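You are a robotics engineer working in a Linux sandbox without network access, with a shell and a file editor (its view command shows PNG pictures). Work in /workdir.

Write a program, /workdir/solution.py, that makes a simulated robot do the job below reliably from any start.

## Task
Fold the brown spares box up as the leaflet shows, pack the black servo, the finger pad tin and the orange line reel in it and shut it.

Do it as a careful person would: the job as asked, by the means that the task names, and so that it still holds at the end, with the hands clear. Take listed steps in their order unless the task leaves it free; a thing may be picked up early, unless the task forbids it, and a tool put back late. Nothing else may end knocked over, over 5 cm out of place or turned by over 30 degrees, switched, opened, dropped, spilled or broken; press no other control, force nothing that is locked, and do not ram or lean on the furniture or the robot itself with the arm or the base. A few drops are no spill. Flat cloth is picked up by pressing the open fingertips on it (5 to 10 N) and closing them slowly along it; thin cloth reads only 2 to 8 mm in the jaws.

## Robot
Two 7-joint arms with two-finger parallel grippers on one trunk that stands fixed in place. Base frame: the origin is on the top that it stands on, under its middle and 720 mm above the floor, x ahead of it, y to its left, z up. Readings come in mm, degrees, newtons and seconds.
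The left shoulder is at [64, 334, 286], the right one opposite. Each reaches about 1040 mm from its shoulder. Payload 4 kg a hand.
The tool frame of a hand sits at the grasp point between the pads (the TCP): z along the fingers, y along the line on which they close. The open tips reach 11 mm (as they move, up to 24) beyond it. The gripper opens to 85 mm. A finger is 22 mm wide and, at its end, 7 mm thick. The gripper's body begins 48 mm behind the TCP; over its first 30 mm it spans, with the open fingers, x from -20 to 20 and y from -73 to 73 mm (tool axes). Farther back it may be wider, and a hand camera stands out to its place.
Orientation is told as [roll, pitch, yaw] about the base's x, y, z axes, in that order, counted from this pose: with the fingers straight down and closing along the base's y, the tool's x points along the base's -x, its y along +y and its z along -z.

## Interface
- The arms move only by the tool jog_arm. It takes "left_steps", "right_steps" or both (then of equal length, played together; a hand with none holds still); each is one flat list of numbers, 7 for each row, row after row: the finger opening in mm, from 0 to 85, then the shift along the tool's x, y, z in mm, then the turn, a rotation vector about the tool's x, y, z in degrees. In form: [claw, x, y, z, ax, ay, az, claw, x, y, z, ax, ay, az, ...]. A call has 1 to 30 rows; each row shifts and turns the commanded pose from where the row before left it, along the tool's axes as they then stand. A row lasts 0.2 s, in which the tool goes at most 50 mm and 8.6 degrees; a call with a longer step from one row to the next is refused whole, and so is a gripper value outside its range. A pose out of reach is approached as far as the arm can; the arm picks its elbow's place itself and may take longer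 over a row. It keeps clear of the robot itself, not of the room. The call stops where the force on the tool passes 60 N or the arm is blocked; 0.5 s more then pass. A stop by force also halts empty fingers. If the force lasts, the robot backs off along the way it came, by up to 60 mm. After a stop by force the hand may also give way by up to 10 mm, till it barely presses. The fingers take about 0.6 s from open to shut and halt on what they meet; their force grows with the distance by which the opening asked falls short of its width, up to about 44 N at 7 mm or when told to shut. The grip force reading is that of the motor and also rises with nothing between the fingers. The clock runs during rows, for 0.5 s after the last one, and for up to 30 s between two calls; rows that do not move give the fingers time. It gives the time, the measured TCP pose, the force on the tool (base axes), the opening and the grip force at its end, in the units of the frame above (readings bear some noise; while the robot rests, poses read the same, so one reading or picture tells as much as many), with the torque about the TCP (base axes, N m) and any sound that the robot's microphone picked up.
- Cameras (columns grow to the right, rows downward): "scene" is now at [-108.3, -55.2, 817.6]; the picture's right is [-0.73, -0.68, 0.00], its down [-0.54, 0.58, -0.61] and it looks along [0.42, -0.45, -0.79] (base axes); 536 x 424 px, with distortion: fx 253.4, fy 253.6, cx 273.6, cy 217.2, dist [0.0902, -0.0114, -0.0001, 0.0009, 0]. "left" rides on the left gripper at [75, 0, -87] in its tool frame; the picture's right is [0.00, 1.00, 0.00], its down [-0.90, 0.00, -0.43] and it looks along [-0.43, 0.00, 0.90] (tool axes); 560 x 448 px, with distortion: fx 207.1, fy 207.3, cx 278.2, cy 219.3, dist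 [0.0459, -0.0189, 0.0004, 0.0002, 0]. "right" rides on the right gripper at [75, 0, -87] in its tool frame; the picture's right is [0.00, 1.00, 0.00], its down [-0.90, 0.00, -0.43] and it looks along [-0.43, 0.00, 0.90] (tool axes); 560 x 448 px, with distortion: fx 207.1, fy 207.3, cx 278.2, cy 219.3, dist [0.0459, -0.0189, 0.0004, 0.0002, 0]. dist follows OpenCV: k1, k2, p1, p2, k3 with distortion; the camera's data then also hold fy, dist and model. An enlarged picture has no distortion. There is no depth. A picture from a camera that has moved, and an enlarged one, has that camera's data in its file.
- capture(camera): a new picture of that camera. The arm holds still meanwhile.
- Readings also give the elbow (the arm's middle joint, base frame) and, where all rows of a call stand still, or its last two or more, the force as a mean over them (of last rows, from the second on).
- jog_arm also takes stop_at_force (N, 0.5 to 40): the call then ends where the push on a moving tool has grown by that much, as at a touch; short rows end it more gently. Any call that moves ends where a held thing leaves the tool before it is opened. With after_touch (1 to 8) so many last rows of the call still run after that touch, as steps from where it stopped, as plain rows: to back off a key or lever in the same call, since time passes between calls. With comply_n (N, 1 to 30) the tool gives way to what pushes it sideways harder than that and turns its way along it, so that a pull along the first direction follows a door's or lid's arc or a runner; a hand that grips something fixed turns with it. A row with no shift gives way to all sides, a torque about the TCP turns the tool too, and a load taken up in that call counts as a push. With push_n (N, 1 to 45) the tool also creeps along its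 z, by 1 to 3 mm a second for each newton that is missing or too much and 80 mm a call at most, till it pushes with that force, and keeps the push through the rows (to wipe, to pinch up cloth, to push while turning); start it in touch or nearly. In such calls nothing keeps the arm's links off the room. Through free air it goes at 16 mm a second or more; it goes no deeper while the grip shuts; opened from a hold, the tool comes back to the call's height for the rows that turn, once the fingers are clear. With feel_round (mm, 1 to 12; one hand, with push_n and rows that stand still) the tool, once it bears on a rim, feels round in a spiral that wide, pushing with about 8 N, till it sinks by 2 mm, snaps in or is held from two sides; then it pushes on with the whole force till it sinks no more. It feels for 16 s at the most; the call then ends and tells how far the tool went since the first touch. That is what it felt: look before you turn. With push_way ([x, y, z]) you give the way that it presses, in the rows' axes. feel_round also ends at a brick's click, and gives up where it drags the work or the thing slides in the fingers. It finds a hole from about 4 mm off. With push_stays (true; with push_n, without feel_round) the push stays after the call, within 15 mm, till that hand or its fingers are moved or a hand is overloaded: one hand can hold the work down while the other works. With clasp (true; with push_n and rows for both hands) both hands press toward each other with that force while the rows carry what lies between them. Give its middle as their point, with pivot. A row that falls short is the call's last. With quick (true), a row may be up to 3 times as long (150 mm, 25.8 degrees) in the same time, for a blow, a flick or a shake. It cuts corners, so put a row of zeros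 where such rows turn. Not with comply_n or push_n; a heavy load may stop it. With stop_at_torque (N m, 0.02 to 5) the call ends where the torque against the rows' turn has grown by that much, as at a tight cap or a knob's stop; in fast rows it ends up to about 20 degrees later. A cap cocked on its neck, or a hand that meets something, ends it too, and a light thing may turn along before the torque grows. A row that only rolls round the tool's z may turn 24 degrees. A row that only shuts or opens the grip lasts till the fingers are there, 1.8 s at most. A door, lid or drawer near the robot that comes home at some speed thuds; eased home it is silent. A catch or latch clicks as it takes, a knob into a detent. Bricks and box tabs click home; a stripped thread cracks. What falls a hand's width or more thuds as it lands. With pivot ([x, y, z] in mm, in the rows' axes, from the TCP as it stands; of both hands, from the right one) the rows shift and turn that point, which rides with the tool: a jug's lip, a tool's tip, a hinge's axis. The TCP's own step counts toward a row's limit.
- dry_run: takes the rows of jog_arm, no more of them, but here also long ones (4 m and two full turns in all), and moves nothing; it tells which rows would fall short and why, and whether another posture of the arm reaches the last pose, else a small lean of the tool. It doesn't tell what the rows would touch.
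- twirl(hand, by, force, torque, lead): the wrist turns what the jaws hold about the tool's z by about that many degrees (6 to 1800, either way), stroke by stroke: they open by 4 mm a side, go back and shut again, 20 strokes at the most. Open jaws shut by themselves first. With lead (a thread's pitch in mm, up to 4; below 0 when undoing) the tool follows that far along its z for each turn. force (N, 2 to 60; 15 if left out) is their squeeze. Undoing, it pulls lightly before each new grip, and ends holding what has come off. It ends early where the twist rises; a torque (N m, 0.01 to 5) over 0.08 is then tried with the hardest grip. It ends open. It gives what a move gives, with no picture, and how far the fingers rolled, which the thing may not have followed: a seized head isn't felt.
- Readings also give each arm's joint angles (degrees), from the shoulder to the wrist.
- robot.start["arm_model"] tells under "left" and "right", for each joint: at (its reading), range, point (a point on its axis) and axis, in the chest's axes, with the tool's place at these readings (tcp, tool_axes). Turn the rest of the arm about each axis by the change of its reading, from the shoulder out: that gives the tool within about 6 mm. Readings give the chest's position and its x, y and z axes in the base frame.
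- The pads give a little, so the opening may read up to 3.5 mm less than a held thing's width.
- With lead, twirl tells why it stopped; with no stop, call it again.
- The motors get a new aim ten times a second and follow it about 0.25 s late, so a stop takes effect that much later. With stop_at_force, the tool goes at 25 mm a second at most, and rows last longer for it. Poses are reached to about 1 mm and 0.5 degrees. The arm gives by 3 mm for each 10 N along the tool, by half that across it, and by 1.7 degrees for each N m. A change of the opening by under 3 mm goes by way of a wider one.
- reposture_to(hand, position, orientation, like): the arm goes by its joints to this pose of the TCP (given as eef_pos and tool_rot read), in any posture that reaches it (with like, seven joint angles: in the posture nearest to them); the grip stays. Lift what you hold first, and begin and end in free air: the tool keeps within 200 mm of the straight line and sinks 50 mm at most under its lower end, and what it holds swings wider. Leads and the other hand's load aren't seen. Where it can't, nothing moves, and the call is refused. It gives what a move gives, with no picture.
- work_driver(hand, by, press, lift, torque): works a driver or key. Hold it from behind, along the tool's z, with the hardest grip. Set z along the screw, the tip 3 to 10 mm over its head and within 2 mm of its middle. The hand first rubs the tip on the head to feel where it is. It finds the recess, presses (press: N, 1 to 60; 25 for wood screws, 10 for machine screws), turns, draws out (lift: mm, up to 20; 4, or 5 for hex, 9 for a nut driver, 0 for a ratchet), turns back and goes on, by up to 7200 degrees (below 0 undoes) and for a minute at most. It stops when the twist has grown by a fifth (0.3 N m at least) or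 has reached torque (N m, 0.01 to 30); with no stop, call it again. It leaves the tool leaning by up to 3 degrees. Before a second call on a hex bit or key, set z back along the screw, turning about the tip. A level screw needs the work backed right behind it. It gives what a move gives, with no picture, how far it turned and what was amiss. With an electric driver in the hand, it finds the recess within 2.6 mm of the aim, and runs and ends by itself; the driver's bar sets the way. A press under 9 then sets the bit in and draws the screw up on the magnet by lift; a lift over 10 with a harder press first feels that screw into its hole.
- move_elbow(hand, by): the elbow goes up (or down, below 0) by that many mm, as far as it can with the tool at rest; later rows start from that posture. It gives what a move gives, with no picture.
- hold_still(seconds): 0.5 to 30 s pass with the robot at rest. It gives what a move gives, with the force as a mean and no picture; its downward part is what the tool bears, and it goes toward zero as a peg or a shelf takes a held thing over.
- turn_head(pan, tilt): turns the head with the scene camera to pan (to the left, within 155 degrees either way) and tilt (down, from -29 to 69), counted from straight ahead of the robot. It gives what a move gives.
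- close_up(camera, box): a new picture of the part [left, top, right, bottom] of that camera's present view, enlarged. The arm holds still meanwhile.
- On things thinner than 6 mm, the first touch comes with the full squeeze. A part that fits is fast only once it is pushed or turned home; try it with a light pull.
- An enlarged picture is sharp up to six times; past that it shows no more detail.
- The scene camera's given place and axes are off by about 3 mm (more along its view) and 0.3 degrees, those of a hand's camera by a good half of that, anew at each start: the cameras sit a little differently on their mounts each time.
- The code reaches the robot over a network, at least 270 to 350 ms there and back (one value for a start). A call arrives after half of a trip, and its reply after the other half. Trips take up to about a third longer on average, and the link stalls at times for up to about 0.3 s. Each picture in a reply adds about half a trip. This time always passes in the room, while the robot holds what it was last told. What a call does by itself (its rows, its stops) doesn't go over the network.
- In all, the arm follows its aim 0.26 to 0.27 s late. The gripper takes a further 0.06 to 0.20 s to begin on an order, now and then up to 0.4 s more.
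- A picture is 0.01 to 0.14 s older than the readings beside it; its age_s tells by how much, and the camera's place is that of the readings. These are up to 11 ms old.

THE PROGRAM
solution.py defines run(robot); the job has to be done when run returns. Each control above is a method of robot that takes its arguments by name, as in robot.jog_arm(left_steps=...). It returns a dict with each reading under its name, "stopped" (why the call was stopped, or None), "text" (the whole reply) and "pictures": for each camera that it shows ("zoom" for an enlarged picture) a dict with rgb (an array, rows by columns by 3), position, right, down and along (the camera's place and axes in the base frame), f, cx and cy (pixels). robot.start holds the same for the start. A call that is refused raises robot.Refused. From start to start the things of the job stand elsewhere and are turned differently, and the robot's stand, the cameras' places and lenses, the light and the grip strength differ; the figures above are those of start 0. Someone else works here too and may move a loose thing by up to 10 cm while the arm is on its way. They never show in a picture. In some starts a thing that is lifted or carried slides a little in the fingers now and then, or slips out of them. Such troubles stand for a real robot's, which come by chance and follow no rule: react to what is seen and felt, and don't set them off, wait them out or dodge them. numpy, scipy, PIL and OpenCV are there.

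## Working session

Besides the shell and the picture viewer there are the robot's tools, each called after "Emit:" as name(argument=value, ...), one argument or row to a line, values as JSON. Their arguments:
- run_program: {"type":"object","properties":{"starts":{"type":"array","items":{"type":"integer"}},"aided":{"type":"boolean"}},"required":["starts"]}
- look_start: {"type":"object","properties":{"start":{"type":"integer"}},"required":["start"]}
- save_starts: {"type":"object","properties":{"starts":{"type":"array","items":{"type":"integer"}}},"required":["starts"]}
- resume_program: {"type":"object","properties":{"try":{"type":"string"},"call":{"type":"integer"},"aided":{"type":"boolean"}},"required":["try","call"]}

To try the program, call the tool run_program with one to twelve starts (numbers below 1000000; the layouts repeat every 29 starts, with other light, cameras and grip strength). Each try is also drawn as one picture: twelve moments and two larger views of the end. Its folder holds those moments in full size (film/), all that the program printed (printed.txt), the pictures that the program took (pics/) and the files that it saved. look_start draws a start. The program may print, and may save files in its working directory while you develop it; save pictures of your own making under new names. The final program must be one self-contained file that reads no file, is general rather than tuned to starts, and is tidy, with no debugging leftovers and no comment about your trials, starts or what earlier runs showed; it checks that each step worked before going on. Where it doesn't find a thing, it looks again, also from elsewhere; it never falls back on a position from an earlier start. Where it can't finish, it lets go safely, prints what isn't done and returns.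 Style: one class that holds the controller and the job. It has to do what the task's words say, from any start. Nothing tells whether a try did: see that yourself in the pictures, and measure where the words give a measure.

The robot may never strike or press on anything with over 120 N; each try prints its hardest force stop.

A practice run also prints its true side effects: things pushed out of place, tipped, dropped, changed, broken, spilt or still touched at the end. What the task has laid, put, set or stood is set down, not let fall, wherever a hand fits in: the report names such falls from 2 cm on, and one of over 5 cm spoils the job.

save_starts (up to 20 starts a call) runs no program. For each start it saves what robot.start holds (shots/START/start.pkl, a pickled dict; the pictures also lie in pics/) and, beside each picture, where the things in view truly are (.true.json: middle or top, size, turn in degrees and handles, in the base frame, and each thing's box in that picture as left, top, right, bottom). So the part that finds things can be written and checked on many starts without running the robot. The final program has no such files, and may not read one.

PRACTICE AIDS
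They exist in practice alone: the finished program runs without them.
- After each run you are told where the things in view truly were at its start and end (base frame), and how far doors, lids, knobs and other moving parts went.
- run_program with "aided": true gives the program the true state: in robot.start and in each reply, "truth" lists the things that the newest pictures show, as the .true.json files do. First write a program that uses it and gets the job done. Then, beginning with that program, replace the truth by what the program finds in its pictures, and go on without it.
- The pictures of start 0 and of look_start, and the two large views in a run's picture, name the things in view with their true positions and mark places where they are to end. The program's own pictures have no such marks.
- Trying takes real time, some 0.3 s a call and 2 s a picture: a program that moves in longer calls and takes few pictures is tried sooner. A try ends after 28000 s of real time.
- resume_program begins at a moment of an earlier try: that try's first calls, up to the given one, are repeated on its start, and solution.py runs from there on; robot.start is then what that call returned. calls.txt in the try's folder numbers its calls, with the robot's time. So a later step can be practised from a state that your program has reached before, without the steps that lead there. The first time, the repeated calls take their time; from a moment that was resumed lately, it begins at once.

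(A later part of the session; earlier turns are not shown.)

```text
truly, at the start (base frame, mm): brown spares box middle [191.0, -216.0, 2.0], turned 29.0 degrees; black servo middle [322.0, -484.0, 10.0], turned -30.0 degrees; brown spares box inside top [190.0, -215.0, 3.0], turned 29.0 degrees; finger pad tin middle [361.0, -575.0, 10.0], turned -83.0 degrees; orange line reel middle [578.0, -392.0, 10.0], turned 74.0 degrees; leaflet middle [397.0, 43.0, 133.0], turned -41.0 degrees; brown spares box right side middle [292.0, -159.0, 2.0], turned to 0.0 degrees (shut 90.0, open 0.0); brown spares box right back ear middle [233.0, -54.0, 2.0], turned to 0.0 degrees (shut 90.0, open 0.0); brown spares box right front ear middle [352.0, -266.0, 2.0], turned to -0.0 degrees (shut 90.0, open 0.0); brown spares box right lid wing middle [165.0, 46.0, 2.0], turned to 0.0 degrees (shut 90.0, open 0.0); brown spares box back wall middle [131.0, -110.0, 2.0], turned to -0.0 degrees (shut 90.0, open 0.0); brown spares box front wall middle [250.0, -322.0, 2.0], turned to -0.0 degrees (shut 90.0, open 0.0); brown spares box wall top middle [264.0, -346.0, 2.0], turned to -0.0 degrees (shut 90.0, open 0.0)
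truly, at the end (base frame, mm): brown spares box middle [420.0, -352.0, 2.0], turned 120.0 degrees; black servo middle [371.0, -379.0, 13.0], turned 39.0 degrees; brown spares box inside top [419.0, -353.0, 3.0], turned 120.0 degrees; finger pad tin middle [439.0, -379.0, 13.0], turned 59.0 degrees; orange line reel middle [404.0, -319.0, 13.0], turned 147.0 degrees; leaflet middle [397.0, 43.0, 133.0], turned -41.0 degrees; brown spares box left lid wing middle [396.0, -465.0, 125.0], turned to 95.5 degrees (shut 90.0, open 0.0); brown spares box lid middle [337.0, -401.0, 128.0], turned to 55.6 degrees (shut 90.0, open 0.0); brown spares box right lid wing middle [310.0, -317.0, 124.0], turned to 93.9 degrees (shut 90.0, open 0.0); brown spares box back wall middle [324.0, -408.0, 21.0], turned to 53.1 degrees (shut 90.0, open 0.0); brown spares box right side middle [374.0, -273.0, 26.0], turned to 89.7 degrees (shut 90.0, open 0.0); brown spares box lid flap middle [378.0, -377.0, 222.0], turned to 48.4 degrees (shut 90.0, open 0.0); brown spares box left side middle [466.0, -431.0, 26.0], turned to 89.0 degrees (shut 90.0, open 0.0); brown spares box right back ear middle [306.0, -344.0, 26.0], turned to 88.0 degrees (shut 90.0, open 0.0); brown spares box wall top middle [501.0, -305.0, 51.0], turned to 85.3 degrees (shut 90.0, open 0.0); brown spares box inner wall middle [497.0, -307.0, 27.0], turned to 93.9 degrees (shut 90.0, open 0.0)
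truly, parts that move: brown spares box right side turns from 90 (shut) to 0 (open) degrees: 0 at the start, 0 to 160.9 on the way, 89.7 at the end; brown spares box right back ear turns from 90 (shut) to 0 (open) degrees: 0 at the start, -77.5 to 152 on the way, 88 at the end; brown spares box right front ear turns from 90 (shut) to 0 (open) degrees: -0 at the start, -77.5 to 153.2 on the way, 89.6 at the end; brown spares box right lid wing turns from 90 (shut) to 0 (open) degrees: 0 at the start, 0 to 171.8 on the way, 93.9 at the end; brown spares box back wall turns from 90 (shut) to 0 (open) degrees: -0 at the start, -0.5 to 90.5 on the way, 53.1 at the end; brown spares box front wall turns from 90 (shut) to 0 (open) degrees: -0 at the start, -0 to 90.8 on the way, 89.4 at the end; brown spares box wall top turns from 90 (shut) to 0 (open) degrees: -0 at the start, -0 to 96.7 on the way, 85.3 at the end; brown spares box inner wall turns from 90 (shut) to 0 (open) degrees: 0 at the start, 0 to 109.1 on the way, 93.9 at the end
end 1323.3 ['back wall'] setbacks 14

start 16: the program ran to its end; ended at 1228 s after 470 calls; force stops 1, the hardest at 64 N; side effects: none; picture: runs/074_start16/film.png
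truly, at the start (base frame, mm): brown spares box middle [200.0, 107.0, 2.0], turned -9.0 degrees; black servo middle [229.0, -231.0, 10.0], turned -113.0 degrees; brown spares box inside top [200.0, 108.0, 3.0], turned -9.0 degrees; finger pad tin middle [404.0, -256.0, 10.0], turned 76.0 degrees; orange line reel middle [218.0, -333.0, 10.0], turned -145.0 degrees; leaflet middle [510.0, 97.0, 133.0], turned -86.0 degrees; brown spares box right side middle [315.0, 88.0, 2.0], turned to 0.0 degrees (shut 90.0, open 0.0); brown spares box right front ear middle [295.0, -33.0, 2.0], turned to -0.0 degrees (shut 90.0, open 0.0); brown spares box right back ear middle [334.0, 208.0, 2.0], turned to 0.0 degrees (shut 90.0, open 0.0)
truly, at the end (base frame, mm): brown spares box middle [246.0, 209.0, 2.0], turned -2.0 degrees; black servo middle [253.0, 263.0, 13.0], turned 6.0 degrees; brown spares box inside top [246.0, 210.0, 3.0], turned -2.0 degrees; finger pad tin middle [213.0, 206.0, 13.0], turned 12.0 degrees; orange line reel middle [282.0, 202.0, 13.0], turned 170.0 degrees; brown spares box right lid wing middle [335.0, 284.0, 125.0], turned to 95.9 degrees (shut 90.0, open 0.0); brown spares box right back ear middle [315.0, 301.0, 27.0], turned to 86.4 degrees (shut 90.0, open 0.0); brown spares box lid middle [250.0, 307.0, 128.0], turned to 54.9 degrees (shut 90.0, open 0.0); brown spares box back wall middle [251.0, 320.0, 21.0], turned to 52.9 degrees (shut 90.0, open 0.0); brown spares box lid flap middle [248.0, 259.0, 218.0], turned to 63.8 degrees (shut 90.0, open 0.0); brown spares box right side middle [338.0, 205.0, 26.0], turned to 88.9 degrees (shut 90.0, open 0.0); brown spares box left lid wing middle [164.0, 291.0, 125.0], turned to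 95.5 degrees (shut 90.0, open 0.0); leaflet middle [510.0, 97.0, 133.0], turned -86.0 degrees; tape roll middle [616.0, 450.0, 562.0], turned -90.0 degrees
truly, parts that move: brown spares box right side turns from 90 (shut) to 0 (open) degrees: 0 at the start, -0.1 to 156.5 on the way, 88.9 at the end; brown spares box right front ear turns from 90 (shut) to 0 (open) degrees: -0 at the start, -60.1 to 158.5 on the way, 89.7 at the end; brown spares box right back ear turns from 90 (shut) to 0 (open) degrees: 0 at the start, -60 to 146.6 on the way, 86.4 at the end; brown spares box back wall turns from 90 (shut) to 0 (open) degrees: -0 at the start, -0.9 to 91.5 on the way, 52.9 at the end; brown spares box left side turns from 90 (shut) to 0 (open) degrees: 0 at the start, 0 to 161.3 on the way, 88.9 at the end; brown spares box left back ear turns from 90 (shut) to 0 (open) degrees: 0 at the start, -78.8 to 153 on the way, 87.6 at the end; brown spares box front wall turns from 90 (shut) to 0 (open) degrees: -0 at the start, -0.1 to 90.8 on the way, 89.4 at the end; brown spares box lid turns from 90 (shut) to 0 (open) degrees: 0 at the start, -0.4 to 87.9 on the way, 54.9 at the end
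end 1228.1 ['back wall'] setbacks 14

start 23: the program ran to its end; ended at 689 s after 257 calls; force stops 0; side effects: kit box inner is still touched; picture: runs/074_start23/film.png
truly, at the start (base frame, mm): brown spares box middle [196.0, 104.0, 2.0], turned -18.0 degrees; black servo middle [166.0, -173.0, 10.0], turned 113.0 degrees; brown spares box inside top [197.0, 105.0, 3.0], turned -18.0 degrees; finger pad tin middle [352.0, -264.0, 10.0], turned 137.0 degrees; orange line reel middle [313.0, -115.0, 10.0], turned 150.0 degrees; leaflet middle [521.0, 86.0, 133.0], turned -95.0 degrees; brown spares box right side middle [307.0, 68.0, 2.0], turned to 0.0 degrees (shut 90.0, open 0.0); brown spares box right front ear middle [269.0, -49.0, 2.0], turned to -0.0 degrees (shut 90.0, open 0.0); brown spares box right back ear middle [344.0, 183.0, 2.0], turned to 0.0 degrees (shut 90.0, open 0.0); brown spares box front wall middle [159.0, -12.0, 2.0], turned to -0.0 degrees (shut 90.0, open 0.0); brown spares box wall top middle [150.0, -38.0, 2.0], turned to -0.0 degrees (shut 90.0, open 0.0); brown spares box inner wall middle [142.0, -64.0, 2.0], turned to 0.0 degrees (shut 90.0, open 0.0); brown spares box back wall middle [234.0, 219.0, 2.0], turned to -0.0 degrees (shut 90.0, open 0.0); brown spares box right lid wing middle [372.0, 300.0, 2.0], turned to 0.0 degrees (shut 90.0, open 0.0); brown spares box left side middle [86.0, 139.0, 2.0], turned to 0.0 degrees (shut 90.0, open 0.0); brown spares box left front ear middle [48.0, 23.0, 2.0], turned to -0.0 degrees (shut 90.0, open 0.0)
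truly, at the end (base frame, mm): brown spares box middle [377.0, -59.0, 130.0], turned -54.0 degrees; black servo middle [166.0, -173.0, 10.0], turned 113.0 degrees; orange line reel middle [453.0, -237.0, 10.0], turned 130.0 degrees; brown spares box inner wall middle [352.0, -206.0, 182.0], turned to -5.1 degrees (shut 90.0, open 0.0); brown spares box wall top middle [343.0, -183.0, 170.0], turned to 1.9 degrees (shut 90.0, open 0.0); brown spares box front wall middle [333.0, -160.0, 158.0], turned to 54.6 degrees (shut 90.0, open 0.0); brown spares box right front ear middle [365.0, -173.0, 100.0], turned to 88.6 degrees (shut 90.0, open 0.0); brown spares box left front ear middle [330.0, -126.0, 217.0], turned to 85.0 degrees (shut 90.0, open 0.0); brown spares box right side middle [421.0, -104.0, 56.0], turned to 84.1 degrees (shut 90.0, open 0.0); leaflet middle [574.0, -190.0, 133.0], turned -90.0 degrees; brown spares box right back ear middle [465.0, -19.0, 64.0], turned to 90.6 degrees (shut 90.0, open 0.0); brown spares box back wall middle [448.0, 35.0, 112.0], turned to 21.8 degrees (shut 90.0, open 0.0)
truly, parts that move: brown spares box right side turns from 90 (shut) to 0 (open) degrees: 0 at the start, 0 to 160.4 on the way, 84.1 at the end; brown spares box right front ear turns from 90 (shut) to 0 (open) degrees: -0 at the start, -71.1 to 161 on the way, 88.6 at the end; brown spares box right back ear turns from 90 (shut) to 0 (open) degrees: 0 at the start, -76.3 to 162 on the way, 90.6 at the end; brown spares box front wall turns from 90 (shut) to 0 (open) degrees: -0 at the start, -0.1 to 90.9 on the way, 54.6 at the end; brown spares box wall top turns from 90 (shut) to 0 (open) degrees: -0 at the start, -0 to 96.9 on the way, 1.9 at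 the end; brown spares box inner wall turns from 90 (shut) to 0 (open) degrees: 0 at the start, -5.1 to 57.9 on the way, -5.1 at the end; brown spares box back wall turns from 90 (shut) to 0 (open) degrees: -0 at the start, -0.1 to 30.6 on the way, 21.8 at the end; brown spares box right lid wing turns from 90 (shut) to 0 (open) degrees: 0 at the start, 0 to 0.1 on the way, 0.1 at the end
end 689.2 ['left back ear'] setbacks 19

start 4: the program ran to its end; ended at 1063 s after 419 calls; force stops 0; side effects: none; picture: runs/074_start4/film.png
truly, at the start (base frame, mm): brown spares box middle [312.0, -425.0, 2.0], turned 18.0 degrees; black servo middle [511.0, -378.0, 10.0], turned -103.0 degrees; brown spares box inside top [312.0, -424.0, 3.0], turned 18.0 degrees; finger pad tin middle [494.0, -666.0, 10.0], turned 139.0 degrees; orange line reel middle [563.0, -531.0, 10.0], turned 55.0 degrees; leaflet middle [422.0, -25.0, 133.0], turned -34.0 degrees; brown spares box right lid wing middle [337.0, -164.0, 2.0], turned to 0.0 degrees (shut 90.0, open 0.0); brown spares box left front ear middle [241.0, -578.0, 2.0], turned to -0.0 degrees (shut 90.0, open 0.0); brown spares box lid flap middle [202.0, -94.0, 2.0], turned to 0.0 degrees (shut 90.0, open 0.0); brown spares box inner wall middle [368.0, -593.0, 2.0], turned to 0.0 degrees (shut 90.0, open 0.0); brown spares box lid middle [237.0, -200.0, 2.0], turned to 0.0 degrees (shut 90.0, open 0.0); brown spares box wall top middle [359.0, -567.0, 2.0], turned to -0.0 degrees (shut 90.0, open 0.0); brown spares box front wall middle [350.0, -540.0, 2.0], turned to -0.0 degrees (shut 90.0, open 0.0); brown spares box right back ear middle [384.0, -274.0, 2.0], turned to 0.0 degrees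 (shut 90.0, open 0.0); brown spares box left side middle [202.0, -462.0, 2.0], turned to 0.0 degrees (shut 90.0, open 0.0); brown spares box back wall middle [274.0, -310.0, 2.0], turned to -0.0 degrees (shut 90.0, open 0.0)
truly, at the end (base frame, mm): brown spares box middle [429.0, -307.0, 2.0], turned 64.0 degrees; leaflet middle [422.0, -25.0, 133.0], turned -34.0 degrees; brown spares box left side middle [389.0, -389.0, 26.0], turned to 89.6 degrees (shut 90.0, open 0.0); brown spares box back wall middle [341.0, -264.0, 26.0], turned to 87.6 degrees (shut 90.0, open 0.0); brown spares box wall top middle [513.0, -348.0, 51.0], turned to 87.4 degrees (shut 90.0, open 0.0); brown spares box inner wall middle [510.0, -346.0, 27.0], turned to 91.7 degrees (shut 90.0, open 0.0); brown spares box lid middle [423.0, -304.0, 47.0], turned to 94.5 degrees (shut 90.0, open 0.0); brown spares box right lid wing middle [462.0, -229.0, 28.0], turned to 98.6 degrees (shut 90.0, open 0.0); brown spares box right side middle [469.0, -224.0, 26.0], turned to 89.6 degrees (shut 90.0, open 0.0)
truly, parts that move: brown spares box right lid wing turns from 90 (shut) to 0 (open) degrees: 0 at the start, 0 to 172 on the way, 98.6 at the end; brown spares box left front ear turns from 90 (shut) to 0 (open) degrees: -0 at the start, -77.9 to 151.2 on the way, 89.6 at the end; brown spares box lid flap turns from 90 (shut) to 0 (open) degrees: 0 at the start, -0.1 to 113 on the way, 85.3 at the end; brown spares box inner wall turns from 90 (shut) to 0 (open) degrees: 0 at the start, 0 to 108.7 on the way, 91.7 at the end; brown spares box lid turns from 90 (shut) to 0 (open) degrees: 0 at the start, -2.1 to 94.5 on the way, 94.5 at the end; brown spares box wall top turns from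 90 (shut) to 0 (open) degrees: -0 at the start, -0 to 96.9 on the way, 87.4 at the end; brown spares box front wall turns from 90 (shut) to 0 (open) degrees: -0 at the start, -0.1 to 90.8 on the way, 89.4 at the end; brown spares box right back ear turns from 90 (shut) to 0 (open) degrees: 0 at the start, -65.8 to 148 on the way, 89.4 at the end
end 1063.2 ['lid'] setbacks 9

start 6: the program ran to its end; ended at 1053 s after 411 calls; force stops 0; side effects: none; picture: runs/074_start6/film.png
truly, at the start (base frame, mm): brown spares box middle [262.0, -264.0, 2.0], turned 71.0 degrees; black servo middle [549.0, -523.0, 10.0], turned -80.0 degrees; brown spares box inside top [260.0, -263.0, 3.0], turned 71.0 degrees; finger pad tin middle [384.0, -461.0, 10.0], turned -135.0 degrees; orange line reel middle [608.0, -432.0, 10.0], turned -154.0 degrees; leaflet middle [325.0, 44.0, 133.0], turned -43.0 degrees; brown spares box right side middle [299.0, -154.0, 2.0], turned to 0.0 degrees (shut 90.0, open 0.0); brown spares box right front ear middle [415.0, -193.0, 2.0], turned to -0.0 degrees (shut 90.0, open 0.0); brown spares box right back ear middle [185.0, -115.0, 2.0], turned to 0.0 degrees (shut 90.0, open 0.0); brown spares box front wall middle [377.0, -303.0, 2.0], turned to -0.0 degrees (shut 90.0, open 0.0); brown spares box wall top middle [403.0, -312.0, 2.0], turned to -0.0 degrees (shut 90.0, open 0.0); brown spares box back wall middle [147.0, -225.0, 2.0], turned to -0.0 degrees (shut 90.0, open 0.0); brown spares box right lid wing middle [69.0, -86.0, 2.0], turned to 0.0 degrees (shut 90.0, open 0.0)
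truly, at the end (base frame, mm): brown spares box middle [494.0, -345.0, 2.0], turned 70.0 degrees; leaflet middle [325.0, 44.0, 133.0], turned -43.0 degrees; brown spares box left side middle [462.0, -431.0, 26.0], turned to 89.6 degrees (shut 90.0, open 0.0); brown spares box lid middle [487.0, -342.0, 47.0], turned to 94.5 degrees (shut 90.0, open 0.0); brown spares box wall top middle [582.0, -377.0, 51.0], turned to 85.0 degrees (shut 90.0, open 0.0); brown spares box inner wall middle [578.0, -376.0, 27.0], turned to 94.1 degrees (shut 90.0, open 0.0); brown spares box lid flap middle [574.0, -374.0, 24.0], turned to 85.3 degrees (shut 90.0, open 0.0); brown spares box front wall middle [585.0, -379.0, 26.0], turned to 89.4 degrees (shut 90.0, open 0.0); brown spares box back wall middle [402.0, -311.0, 26.0], turned to 87.6 degrees (shut 90.0, open 0.0)
truly, parts that move: brown spares box right side turns from 90 (shut) to 0 (open) degrees: 0 at the start, -0.1 to 159.5 on the way, 89.6 at the end; brown spares box right front ear turns from 90 (shut) to 0 (open) degrees: -0 at the start, -73.3 to 151.2 on the way, 89.6 at the end; brown spares box right back ear turns from 90 (shut) to 0 (open) degrees: 0 at the start, -66.9 to 150.9 on the way, 89.5 at the end; brown spares box front wall turns from 90 (shut) to 0 (open) degrees: -0 at the start, -0.1 to 90.7 on the way, 89.4 at the end; brown spares box wall top turns from 90 (shut) to 0 (open) degrees: -0 at the start, -0 to 96.4 on the way, 85 at the end; brown spares box back wall turns from 90 (shut) to 0 (open) degrees: -0 at the start, -1.1 to 90.5 on the way, 87.6 at the end; brown spares box right lid wing turns from 90 (shut) to 0 (open) degrees: 0 at the start, 0 to 172 on the way, 96.1 at the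 end; brown spares box left front ear turns from 90 (shut) to 0 (open) degrees: -0 at the start, -52.1 to 152.2 on the way, 89.6 at the end
end 1052.3 ['lid'] setbacks 9.4

start 7: the program ran to its end; ended at 1262 s after 463 calls; force stops 0; side effects: none; picture: runs/074_start7/film.png
truly, at the start (base frame, mm): brown spares box middle [319.0, -390.0, 2.0], turned 40.0 degrees; black servo middle [434.0, -639.0, 10.0], turned 124.0 degrees; brown spares box inside top [318.0, -389.0, 3.0], turned 40.0 degrees; finger pad tin middle [557.0, -625.0, 10.0], turned 148.0 degrees; orange line reel middle [558.0, -497.0, 10.0], turned 91.0 degrees; leaflet middle [448.0, -14.0, 133.0], turned -51.0 degrees; brown spares box right front ear middle [487.0, -410.0, 2.0], turned to -0.0 degrees (shut 90.0, open 0.0); brown spares box right side middle [408.0, -316.0, 2.0], turned to 0.0 degrees (shut 90.0, open 0.0); brown spares box front wall middle [397.0, -483.0, 2.0], turned to -0.0 degrees (shut 90.0, open 0.0); brown spares box wall top middle [415.0, -505.0, 2.0], turned to -0.0 degrees (shut 90.0, open 0.0); brown spares box inner wall middle [432.0, -526.0, 2.0], turned to 0.0 degrees (shut 90.0, open 0.0); brown spares box right back ear middle [331.0, -223.0, 2.0], turned to 0.0 degrees (shut 90.0, open 0.0); brown spares box right lid wing middle [247.0, -137.0, 2.0], turned to 0.0 degrees (shut 90.0, open 0.0); brown spares box back wall middle [242.0, -297.0, 2.0], turned to -0.0 degrees (shut 90.0, open 0.0); brown spares box left front ear middle [309.0, -559.0, 2.0], turned to -0.0 degrees (shut 90.0, open 0.0); brown spares box left side middle [230.0, -465.0, 2.0], turned to 0.0 degrees (shut 90.0, open 0.0)
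truly, at the end (base frame, mm): brown spares box middle [296.0, -348.0, 2.0], turned 14.0 degrees; brown spares box wall top middle [318.0, -439.0, 51.0], turned to 85.2 degrees (shut 90.0, open 0.0); brown spares box front wall middle [319.0, -442.0, 26.0], turned to 89.4 degrees (shut 90.0, open 0.0); brown spares box inner wall middle [317.0, -435.0, 27.0], turned to 93.9 degrees (shut 90.0, open 0.0); leaflet middle [448.0, -14.0, 133.0], turned -51.0 degrees; brown spares box back wall middle [273.0, -253.0, 26.0], turned to 87.6 degrees (shut 90.0, open 0.0); brown spares box lid middle [294.0, -341.0, 47.0], turned to 94.5 degrees (shut 90.0, open 0.0); brown spares box right side middle [385.0, -327.0, 26.0], turned to 90.7 degrees (shut 90.0, open 0.0); brown spares box left side middle [207.0, -369.0, 26.0], turned to 89.6 degrees (shut 90.0, open 0.0); brown spares box left lid wing middle [213.0, -363.0, 28.0], turned to 98.9 degrees (shut 90.0, open 0.0)
truly, parts that move: brown spares box right front ear turns from 90 (shut) to 0 (open) degrees: -0 at the start, -77.6 to 152.1 on the way, 89.6 at the end; brown spares box right side turns from 90 (shut) to 0 (open) degrees: 0 at the start, 0 to 160.9 on the way, 90.7 at the end; brown spares box front wall turns from 90 (shut) to 0 (open) degrees: -0 at the start, -0 to 91 on the way, 89.4 at the end; brown spares box wall top turns from 90 (shut) to 0 (open) degrees: -0 at the start, -0 to 96.6 on the way, 85.2 at the end; brown spares box inner wall turns from 90 (shut) to 0 (open) degrees: 0 at the start, 0 to 109 on the way, 93.9 at the end; brown spares box right back ear turns from 90 (shut) to 0 (open) degrees: 0 at the start, -77.5 to 143.8 on the way, 89.5 at the end; brown spares box right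 lid wing turns from 90 (shut) to 0 (open) degrees: 0 at the start, 0 to 172 on the way, 98.8 at the end; brown spares box back wall turns from 90 (shut) to 0 (open) degrees: -0 at the start, -0.9 to 90.5 on the way, 87.6 at the end
end 1261.7 ['lid'] setbacks 10

start 8: the program ran to its end; ended at 1154 s after 418 calls; force stops 1, the hardest at 62 N; side effects: none; picture: runs/074_start8/film.png
truly, at the start (base frame, mm): brown spares box middle [261.0, 147.0, 2.0], turned 4.0 degrees; black servo middle [186.0, -198.0, 10.0], turned -17.0 degrees; brown spares box inside top [261.0, 149.0, 3.0], turned 4.0 degrees; finger pad tin middle [185.0, -110.0, 10.0], turned -99.0 degrees; orange line reel middle [323.0, -158.0, 10.0], turned -28.0 degrees; leaflet middle [517.0, 153.0, 133.0], turned -87.0 degrees; brown spares box right side middle [377.0, 156.0, 2.0], turned to 0.0 degrees (shut 90.0, open 0.0); brown spares box right back ear middle [368.0, 276.0, 2.0], turned to 0.0 degrees (shut 90.0, open 0.0); brown spares box right front ear middle [386.0, 34.0, 2.0], turned to -0.0 degrees (shut 90.0, open 0.0); brown spares box back wall middle [252.0, 268.0, 2.0], turned to -0.0 degrees (shut 90.0, open 0.0); brown spares box front wall middle [270.0, 26.0, 2.0], turned to -0.0 degrees (shut 90.0, open 0.0); brown spares box right lid wing middle [349.0, 395.0, 2.0], turned to 0.0 degrees (shut 90.0, open 0.0); brown spares box wall top middle [272.0, -1.0, 2.0], turned to -0.0 degrees (shut 90.0, open 0.0); brown spares box inner wall middle [275.0, -29.0, 2.0], turned to 0.0 degrees (shut 90.0, open 0.0); brown spares box lid middle [244.0, 384.0, 2.0], turned to 0.0 degrees (shut 90.0, open 0.0); brown spares box left side middle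 [146.0, 139.0, 2.0], turned to 0.0 degrees (shut 90.0, open 0.0)
truly, at the end (base frame, mm): brown spares box middle [423.0, -275.0, 2.0], turned 39.0 degrees; black servo middle [489.0, 470.0, 10.0], turned -31.0 degrees; brown spares box inside top [422.0, -274.0, 3.0], turned 39.0 degrees; finger pad tin middle [249.0, -461.0, 10.0], turned -50.0 degrees; orange line reel middle [459.0, 590.0, 10.0], turned -28.0 degrees; brown spares box left front ear middle [433.0, -389.0, 28.0], turned to 87.2 degrees (shut 90.0, open 0.0); brown spares box left side middle [351.0, -334.0, 26.0], turned to 86.1 degrees (shut 90.0, open 0.0); brown spares box inner wall middle [506.0, -377.0, 42.0], turned to 14.9 degrees (shut 90.0, open 0.0); brown spares box wall top middle [514.0, -387.0, 17.0], turned to 89.5 degrees (shut 90.0, open 0.0); brown spares box front wall middle [499.0, -369.0, 8.0], turned to 14.7 degrees (shut 90.0, open 0.0); brown spares box left back ear middle [313.0, -244.0, 28.0], turned to 88.8 degrees (shut 90.0, open 0.0); brown spares box right front ear middle [533.0, -306.0, 29.0], turned to 90.4 degrees (shut 90.0, open 0.0); leaflet middle [517.0, 153.0, 133.0], turned -87.0 degrees; brown spares box right side middle [497.0, -216.0, 26.0], turned to 82.9 degrees (shut 90.0, open 0.0); brown spares box back wall middle [347.0, -181.0, 2.0], turned to 0.0 degrees (shut 90.0, open 0.0); brown spares box right back ear middle [416.0, -159.0, 29.0], turned to 85.9 degrees (shut 90.0, open 0.0)
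truly, parts that move: brown spares box right side turns from 90 (shut) to 0 (open) degrees: 0 at the start, 0 to 161.5 on the way, 82.9 at the end; brown spares box right back ear turns from 90 (shut) to 0 (open) degrees: 0 at the start, -78.9 to 151.4 on the way, 85.9 at the end; brown spares box right front ear turns from 90 (shut) to 0 (open) degrees: -0 at the start, -78.9 to 159.6 on the way, 90.4 at the end; brown spares box back wall turns from 90 (shut) to 0 (open) degrees: -0 at the start, -2.3 to 0.5 on the way, 0 at the end; brown spares box front wall turns from 90 (shut) to 0 (open) degrees: -0 at the start, -0.1 to 90.6 on the way, 14.7 at the end; brown spares box right lid wing turns from 90 (shut) to 0 (open) degrees: 0 at the start, 0 to 0.1 on the way, 0.1 at the end; brown spares box wall top turns from 90 (shut) to 0 (open) degrees: -0 at the start, -0 to 152.1 on the way, 89.5 at the end; brown spares box inner wall turns from 90 (shut) to 0 (open) degrees: 0 at the start, 0 to 53.3 on the way, 14.9 at the end
end 1154.1 ['left back ear'] setbacks 14

start 19: the program ran to its end; ended at 938 s after 363 calls; force stops 0; side effects: none; picture: runs/074_start19/film.png
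truly, at the start (base frame, mm): brown spares box middle [306.0, -405.0, 2.0], turned 77.0 degrees; black servo middle [506.0, -663.0, 10.0], turned -108.0 degrees; brown spares box inside top [304.0, -405.0, 3.0], turned 77.0 degrees; finger pad tin middle [600.0, -481.0, 10.0], turned -133.0 degrees; orange line reel middle [431.0, -624.0, 10.0], turned 166.0 degrees; leaflet middle [534.0, -159.0, 133.0], turned -54.0 degrees; brown spares box right front ear middle [451.0, -319.0, 2.0], turned to -0.0 degrees (shut 90.0, open 0.0); brown spares box inner wall middle [478.0, -444.0, 2.0], turned to 0.0 degrees (shut 90.0, open 0.0); brown spares box wall top middle [452.0, -438.0, 2.0], turned to -0.0 degrees (shut 90.0, open 0.0); brown spares box front wall middle [424.0, -432.0, 2.0], turned to -0.0 degrees (shut 90.0, open 0.0); brown spares box right side middle [331.0, -292.0, 2.0], turned to 0.0 degrees (shut 90.0, open 0.0); brown spares box left front ear middle [400.0, -545.0, 2.0], turned to -0.0 degrees (shut 90.0, open 0.0); brown spares box right back ear middle [213.0, -266.0, 2.0], turned to 0.0 degrees (shut 90.0, open 0.0); brown spares box left side middle [281.0, -519.0, 2.0], turned to 0.0 degrees (shut 90.0, open 0.0); brown spares box back wall middle [188.0, -379.0, 2.0], turned to -0.0 degrees (shut 90.0, open 0.0); brown spares box right lid wing middle [94.0, -249.0, 2.0], turned to 0.0 degrees (shut 90.0, open 0.0)
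truly, at the end (base frame, mm): brown spares box middle [349.0, -346.0, 2.0], turned 24.0 degrees; brown spares box wall top middle [387.0, -431.0, 51.0], turned to 83.1 degrees (shut 90.0, open 0.0); brown spares box front wall middle [389.0, -434.0, 26.0], turned to 89.5 degrees (shut 90.0, open 0.0); brown spares box inner wall middle [386.0, -427.0, 27.0], turned to 96.0 degrees (shut 90.0, open 0.0); brown spares box back wall middle [309.0, -257.0, 26.0], turned to 87.5 degrees (shut 90.0, open 0.0); brown spares box left side middle [265.0, -383.0, 26.0], turned to 89.5 degrees (shut 90.0, open 0.0); brown spares box left lid wing middle [270.0, -377.0, 29.0], turned to 97.7 degrees (shut 90.0, open 0.0); brown spares box lid middle [346.0, -339.0, 48.0], turned to 93.8 degrees (shut 90.0, open 0.0); brown spares box right side middle [432.0, -308.0, 26.0], turned to 89.6 degrees (shut 90.0, open 0.0); leaflet middle [534.0, -159.0, 133.0], turned -54.0 degrees
truly, parts that move: brown spares box right front ear turns from 90 (shut) to 0 (open) degrees: -0 at the start, -77.3 to 153.5 on the way, 89.6 at the end; brown spares box inner wall turns from 90 (shut) to 0 (open) degrees: 0 at the start, 0 to 109 on the way, 96 at the end; brown spares box wall top turns from 90 (shut) to 0 (open) degrees: -0 at the start, -0 to 85.5 on the way, 83.1 at the end; brown spares box front wall turns from 90 (shut) to 0 (open) degrees: -0 at the start, -0.1 to 90.8 on the way, 89.5 at the end; brown spares box right side turns from 90 (shut) to 0 (open) degrees: 0 at the start, -0.1 to 160.9 on the way, 89.6 at the end; brown spares box left front ear turns from 90 (shut) to 0 (open) degrees: -0 at the start, -78 to 154.6 on the way, 89.6 at the end; brown spares box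 right back ear turns from 90 (shut) to 0 (open) degrees: 0 at the start, -77.3 to 150.6 on the way, 89.4 at the end; brown spares box left side turns from 90 (shut) to 0 (open) degrees: 0 at the start, 0 to 161.1 on the way, 89.5 at the end
end 937.8 ['lid'] setbacks 3

start 27: the program ran to its end; ended at 1193 s after 434 calls; force stops 0; side effects: none; picture: runs/074_start27/film.png
truly, at the start (base frame, mm): brown spares box middle [275.0, -396.0, 2.0], turned 76.0 degrees; black servo middle [494.0, -643.0, 10.0], turned 160.0 degrees; brown spares box inside top [274.0, -396.0, 3.0], turned 76.0 degrees; finger pad tin middle [543.0, -478.0, 10.0], turned -59.0 degrees; orange line reel middle [586.0, -366.0, 10.0], turned -113.0 degrees; leaflet middle [440.0, -32.0, 133.0], turned -45.0 degrees; brown spares box right front ear middle [421.0, -312.0, 2.0], turned to -0.0 degrees (shut 90.0, open 0.0); brown spares box inner wall middle [447.0, -437.0, 2.0], turned to 0.0 degrees (shut 90.0, open 0.0); brown spares box wall top middle [420.0, -431.0, 2.0], turned to -0.0 degrees (shut 90.0, open 0.0); brown spares box front wall middle [393.0, -424.0, 2.0], turned to -0.0 degrees (shut 90.0, open 0.0); brown spares box right side middle [302.0, -283.0, 2.0], turned to 0.0 degrees (shut 90.0, open 0.0); brown spares box left front ear middle [367.0, -537.0, 2.0], turned to -0.0 degrees (shut 90.0, open 0.0); brown spares box right back ear middle [185.0, -255.0, 2.0], turned to 0.0 degrees (shut 90.0, open 0.0); brown spares box left side middle [248.0, -509.0, 2.0], turned to 0.0 degrees (shut 90.0, open 0.0); brown spares box back wall middle [157.0, -368.0, 2.0], turned to -0.0 degrees (shut 90.0, open 0.0); brown spares box right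 lid wing middle [66.0, -236.0, 2.0], turned to 0.0 degrees (shut 90.0, open 0.0)
truly, at the end (base frame, mm): brown spares box middle [328.0, -317.0, 2.0], turned 86.0 degrees; black servo middle [280.0, -310.0, 13.0], turned -173.0 degrees; brown spares box inside top [327.0, -317.0, 3.0], turned 86.0 degrees; finger pad tin middle [333.0, -348.0, 13.0], turned -141.0 degrees; orange line reel middle [340.0, -281.0, 13.0], turned 46.0 degrees; leaflet middle [440.0, -32.0, 133.0], turned -45.0 degrees; brown spares box right lid wing middle [229.0, -225.0, 132.0], turned to 98.2 degrees (shut 90.0, open 0.0); brown spares box right side middle [335.0, -226.0, 26.0], turned to 89.8 degrees (shut 90.0, open 0.0); brown spares box right back ear middle [239.0, -246.0, 26.0], turned to 87.3 degrees (shut 90.0, open 0.0); brown spares box lid middle [204.0, -308.0, 130.0], turned to 44.6 degrees (shut 90.0, open 0.0); brown spares box lid flap middle [226.0, -310.0, 230.0], turned to 58.7 degrees (shut 90.0, open 0.0); brown spares box back wall middle [216.0, -309.0, 20.0], turned to 48.4 degrees (shut 90.0, open 0.0); brown spares box left lid wing middle [217.0, -394.0, 132.0], turned to 96.1 degrees (shut 90.0, open 0.0); brown spares box wall top middle [422.0, -324.0, 51.0], turned to 86.0 degrees (shut 90.0, open 0.0); brown spares box inner wall middle [418.0, -324.0, 27.0], turned to 93.2 degrees (shut 90.0, open 0.0); brown spares box front wall middle [425.0, -324.0, 26.0], turned to 89.4 degrees (shut 90.0, open 0.0)
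truly, parts that move: brown spares box right front ear turns from 90 (shut) to 0 (open) degrees: -0 at the start, -61.6 to 146.4 on the way, 89.6 at the end; brown spares box inner wall turns from 90 (shut) to 0 (open) degrees: 0 at the start, 0 to 109 on the way, 93.2 at the end; brown spares box wall top turns from 90 (shut) to 0 (open) degrees: -0 at the start, -0 to 94.2 on the way, 86 at the end; brown spares box front wall turns from 90 (shut) to 0 (open) degrees: -0 at the start, -0.1 to 90.9 on the way, 89.4 at the end; brown spares box right side turns from 90 (shut) to 0 (open) degrees: 0 at the start, 0 to 155.7 on the way, 89.8 at the end; brown spares box left front ear turns from 90 (shut) to 0 (open) degrees: -0 at the start, -76.3 to 156.3 on the way, 89.6 at the end; brown spares box right back ear turns from 90 (shut) to 0 (open) degrees: 0 at the start, -53.1 to 154.5 on the way, 87.3 at the end; brown spares box left side turns from 90 (shut) to 0 (open) degrees: 0 at the start, 0 to 160.6 on the way, 89 at the end
end 1192.9 ['back wall'] setbacks 13
```

```bash
cd /workdir; ls runs | tail -30; cat dev/e31.py; wc -l src/*.py
```

```text
069_start49
069_start53
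069_start54
070_start49
071_start54
072_start54
073_start1
073_start13
073_start14
073_start15
073_start17
073_start18
073_start22
073_start29
073_start3
073_start49
073_start53
073_start54
074_start0
074_start10
074_start11
074_start16
074_start19
074_start20
074_start23
074_start27
074_start4
074_start6
074_start7
074_start8
MOST_FAILS = 14
FAULTS = {(430, 164, 302): {'right side': 'pried', 'right front ear': 'swept', 'front wall': 'pried', 'right lid wing': 'pried', 'lid': 'behind'}, (375, -30, 286): {'left side': 'pried', 'front wall': 'lifted', 'lid flap': 'pried', 'back wall': 'raised', 'lid': 'raise'}, (376, -8, 283): {'right side': 'upright', 'front wall': 'upright', 'left lid wing': 'pried', 'lid': 'raise2'}, (369, -72, 343): {'left side': 'upright', 'right back ear': 'swept', 'front wall': 'rolled', 'right lid wing': 'upright', 'lid': 'clamp'}, (543, 6, 325): {'right side': 'over', 'front wall': 'opened', 'lid flap': 'upright', 'lid': 'tuck 20'}, (376, 14, 278): {'left side': 'over', 'front wall': 'astride', 'left lid wing': 'upright', 'back wall': 'raised', 'lid': 'tuck 0'}, (375, -28, 276): {'right side': 'push', 'left front ear': 'swept', 'front wall': 'pinched', 'right lid wing': 'over', 'lid': 'lower'}, (376, -6, 319): {'left side': 'push', 'front wall': 'let go', 'lid flap': 'over', 'lid': 'felt'}, (376, -10, 298): {'front wall': 'rolled', 'left lid wing': 'over', 'lid': 'raise'}, (421, 185, 288): {'left back ear': 'swept', 'front wall': 'astride', 'back wall': 'raised', 'lid': 'clamp'}, (372, -58, 239): {'front wall': 'opened', 'lid': 'raise2'}, (376, -21, 245): {'front wall': 'lifted', 'lid': 'tuck 0'}}


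class Faulty(Dev):
    def fold(self, name):
        self.now, self.seen = name, []
        try: Dev.fold(self, name)
        finally: self.now = None

    def note(self, tag, *hands):
        Dev.note(self, tag, *hands)
        now = getattr(self, 'now', None); want = self.faults.get(now)
        if want:
            tag += '2' * (tag in self.seen); self.seen.append(tag)
            if tag.startswith(want):
                del self.faults[now]; self.settle(*HANDS); raise Setback('INJECTED ' + now + ' ' + want)


def run(robot):
    j = Faulty(robot)
    j.faults = dict(FAULTS[min(FAULTS, key=lambda k: np.linalg.norm(np.subtract(k, robot.start['left_eef_pos'])))]); print(j.faults)
    try:
        j.run()
    except Exception:
        print(traceback.format_exc())
    print('END', j.reply['time'], 'cpu', round(time.process_time() - j.cpu), j.done[-1:], j.ang())
    builtins.print('end', j.reply['time'], j.done[-1:], 'setbacks', getattr(j, 'fails', 0))
   172 src/a_head.py
    22 src/b_init.py
   283 src/c_plan.py
   342 src/d_see.py
   272 src/e_move.py
   178 src/f_carry.py
   159 src/g_drag.py
   118 src/g_place.py
   307 src/h_fold.py
   110 src/i_job.py
  1963 total
```

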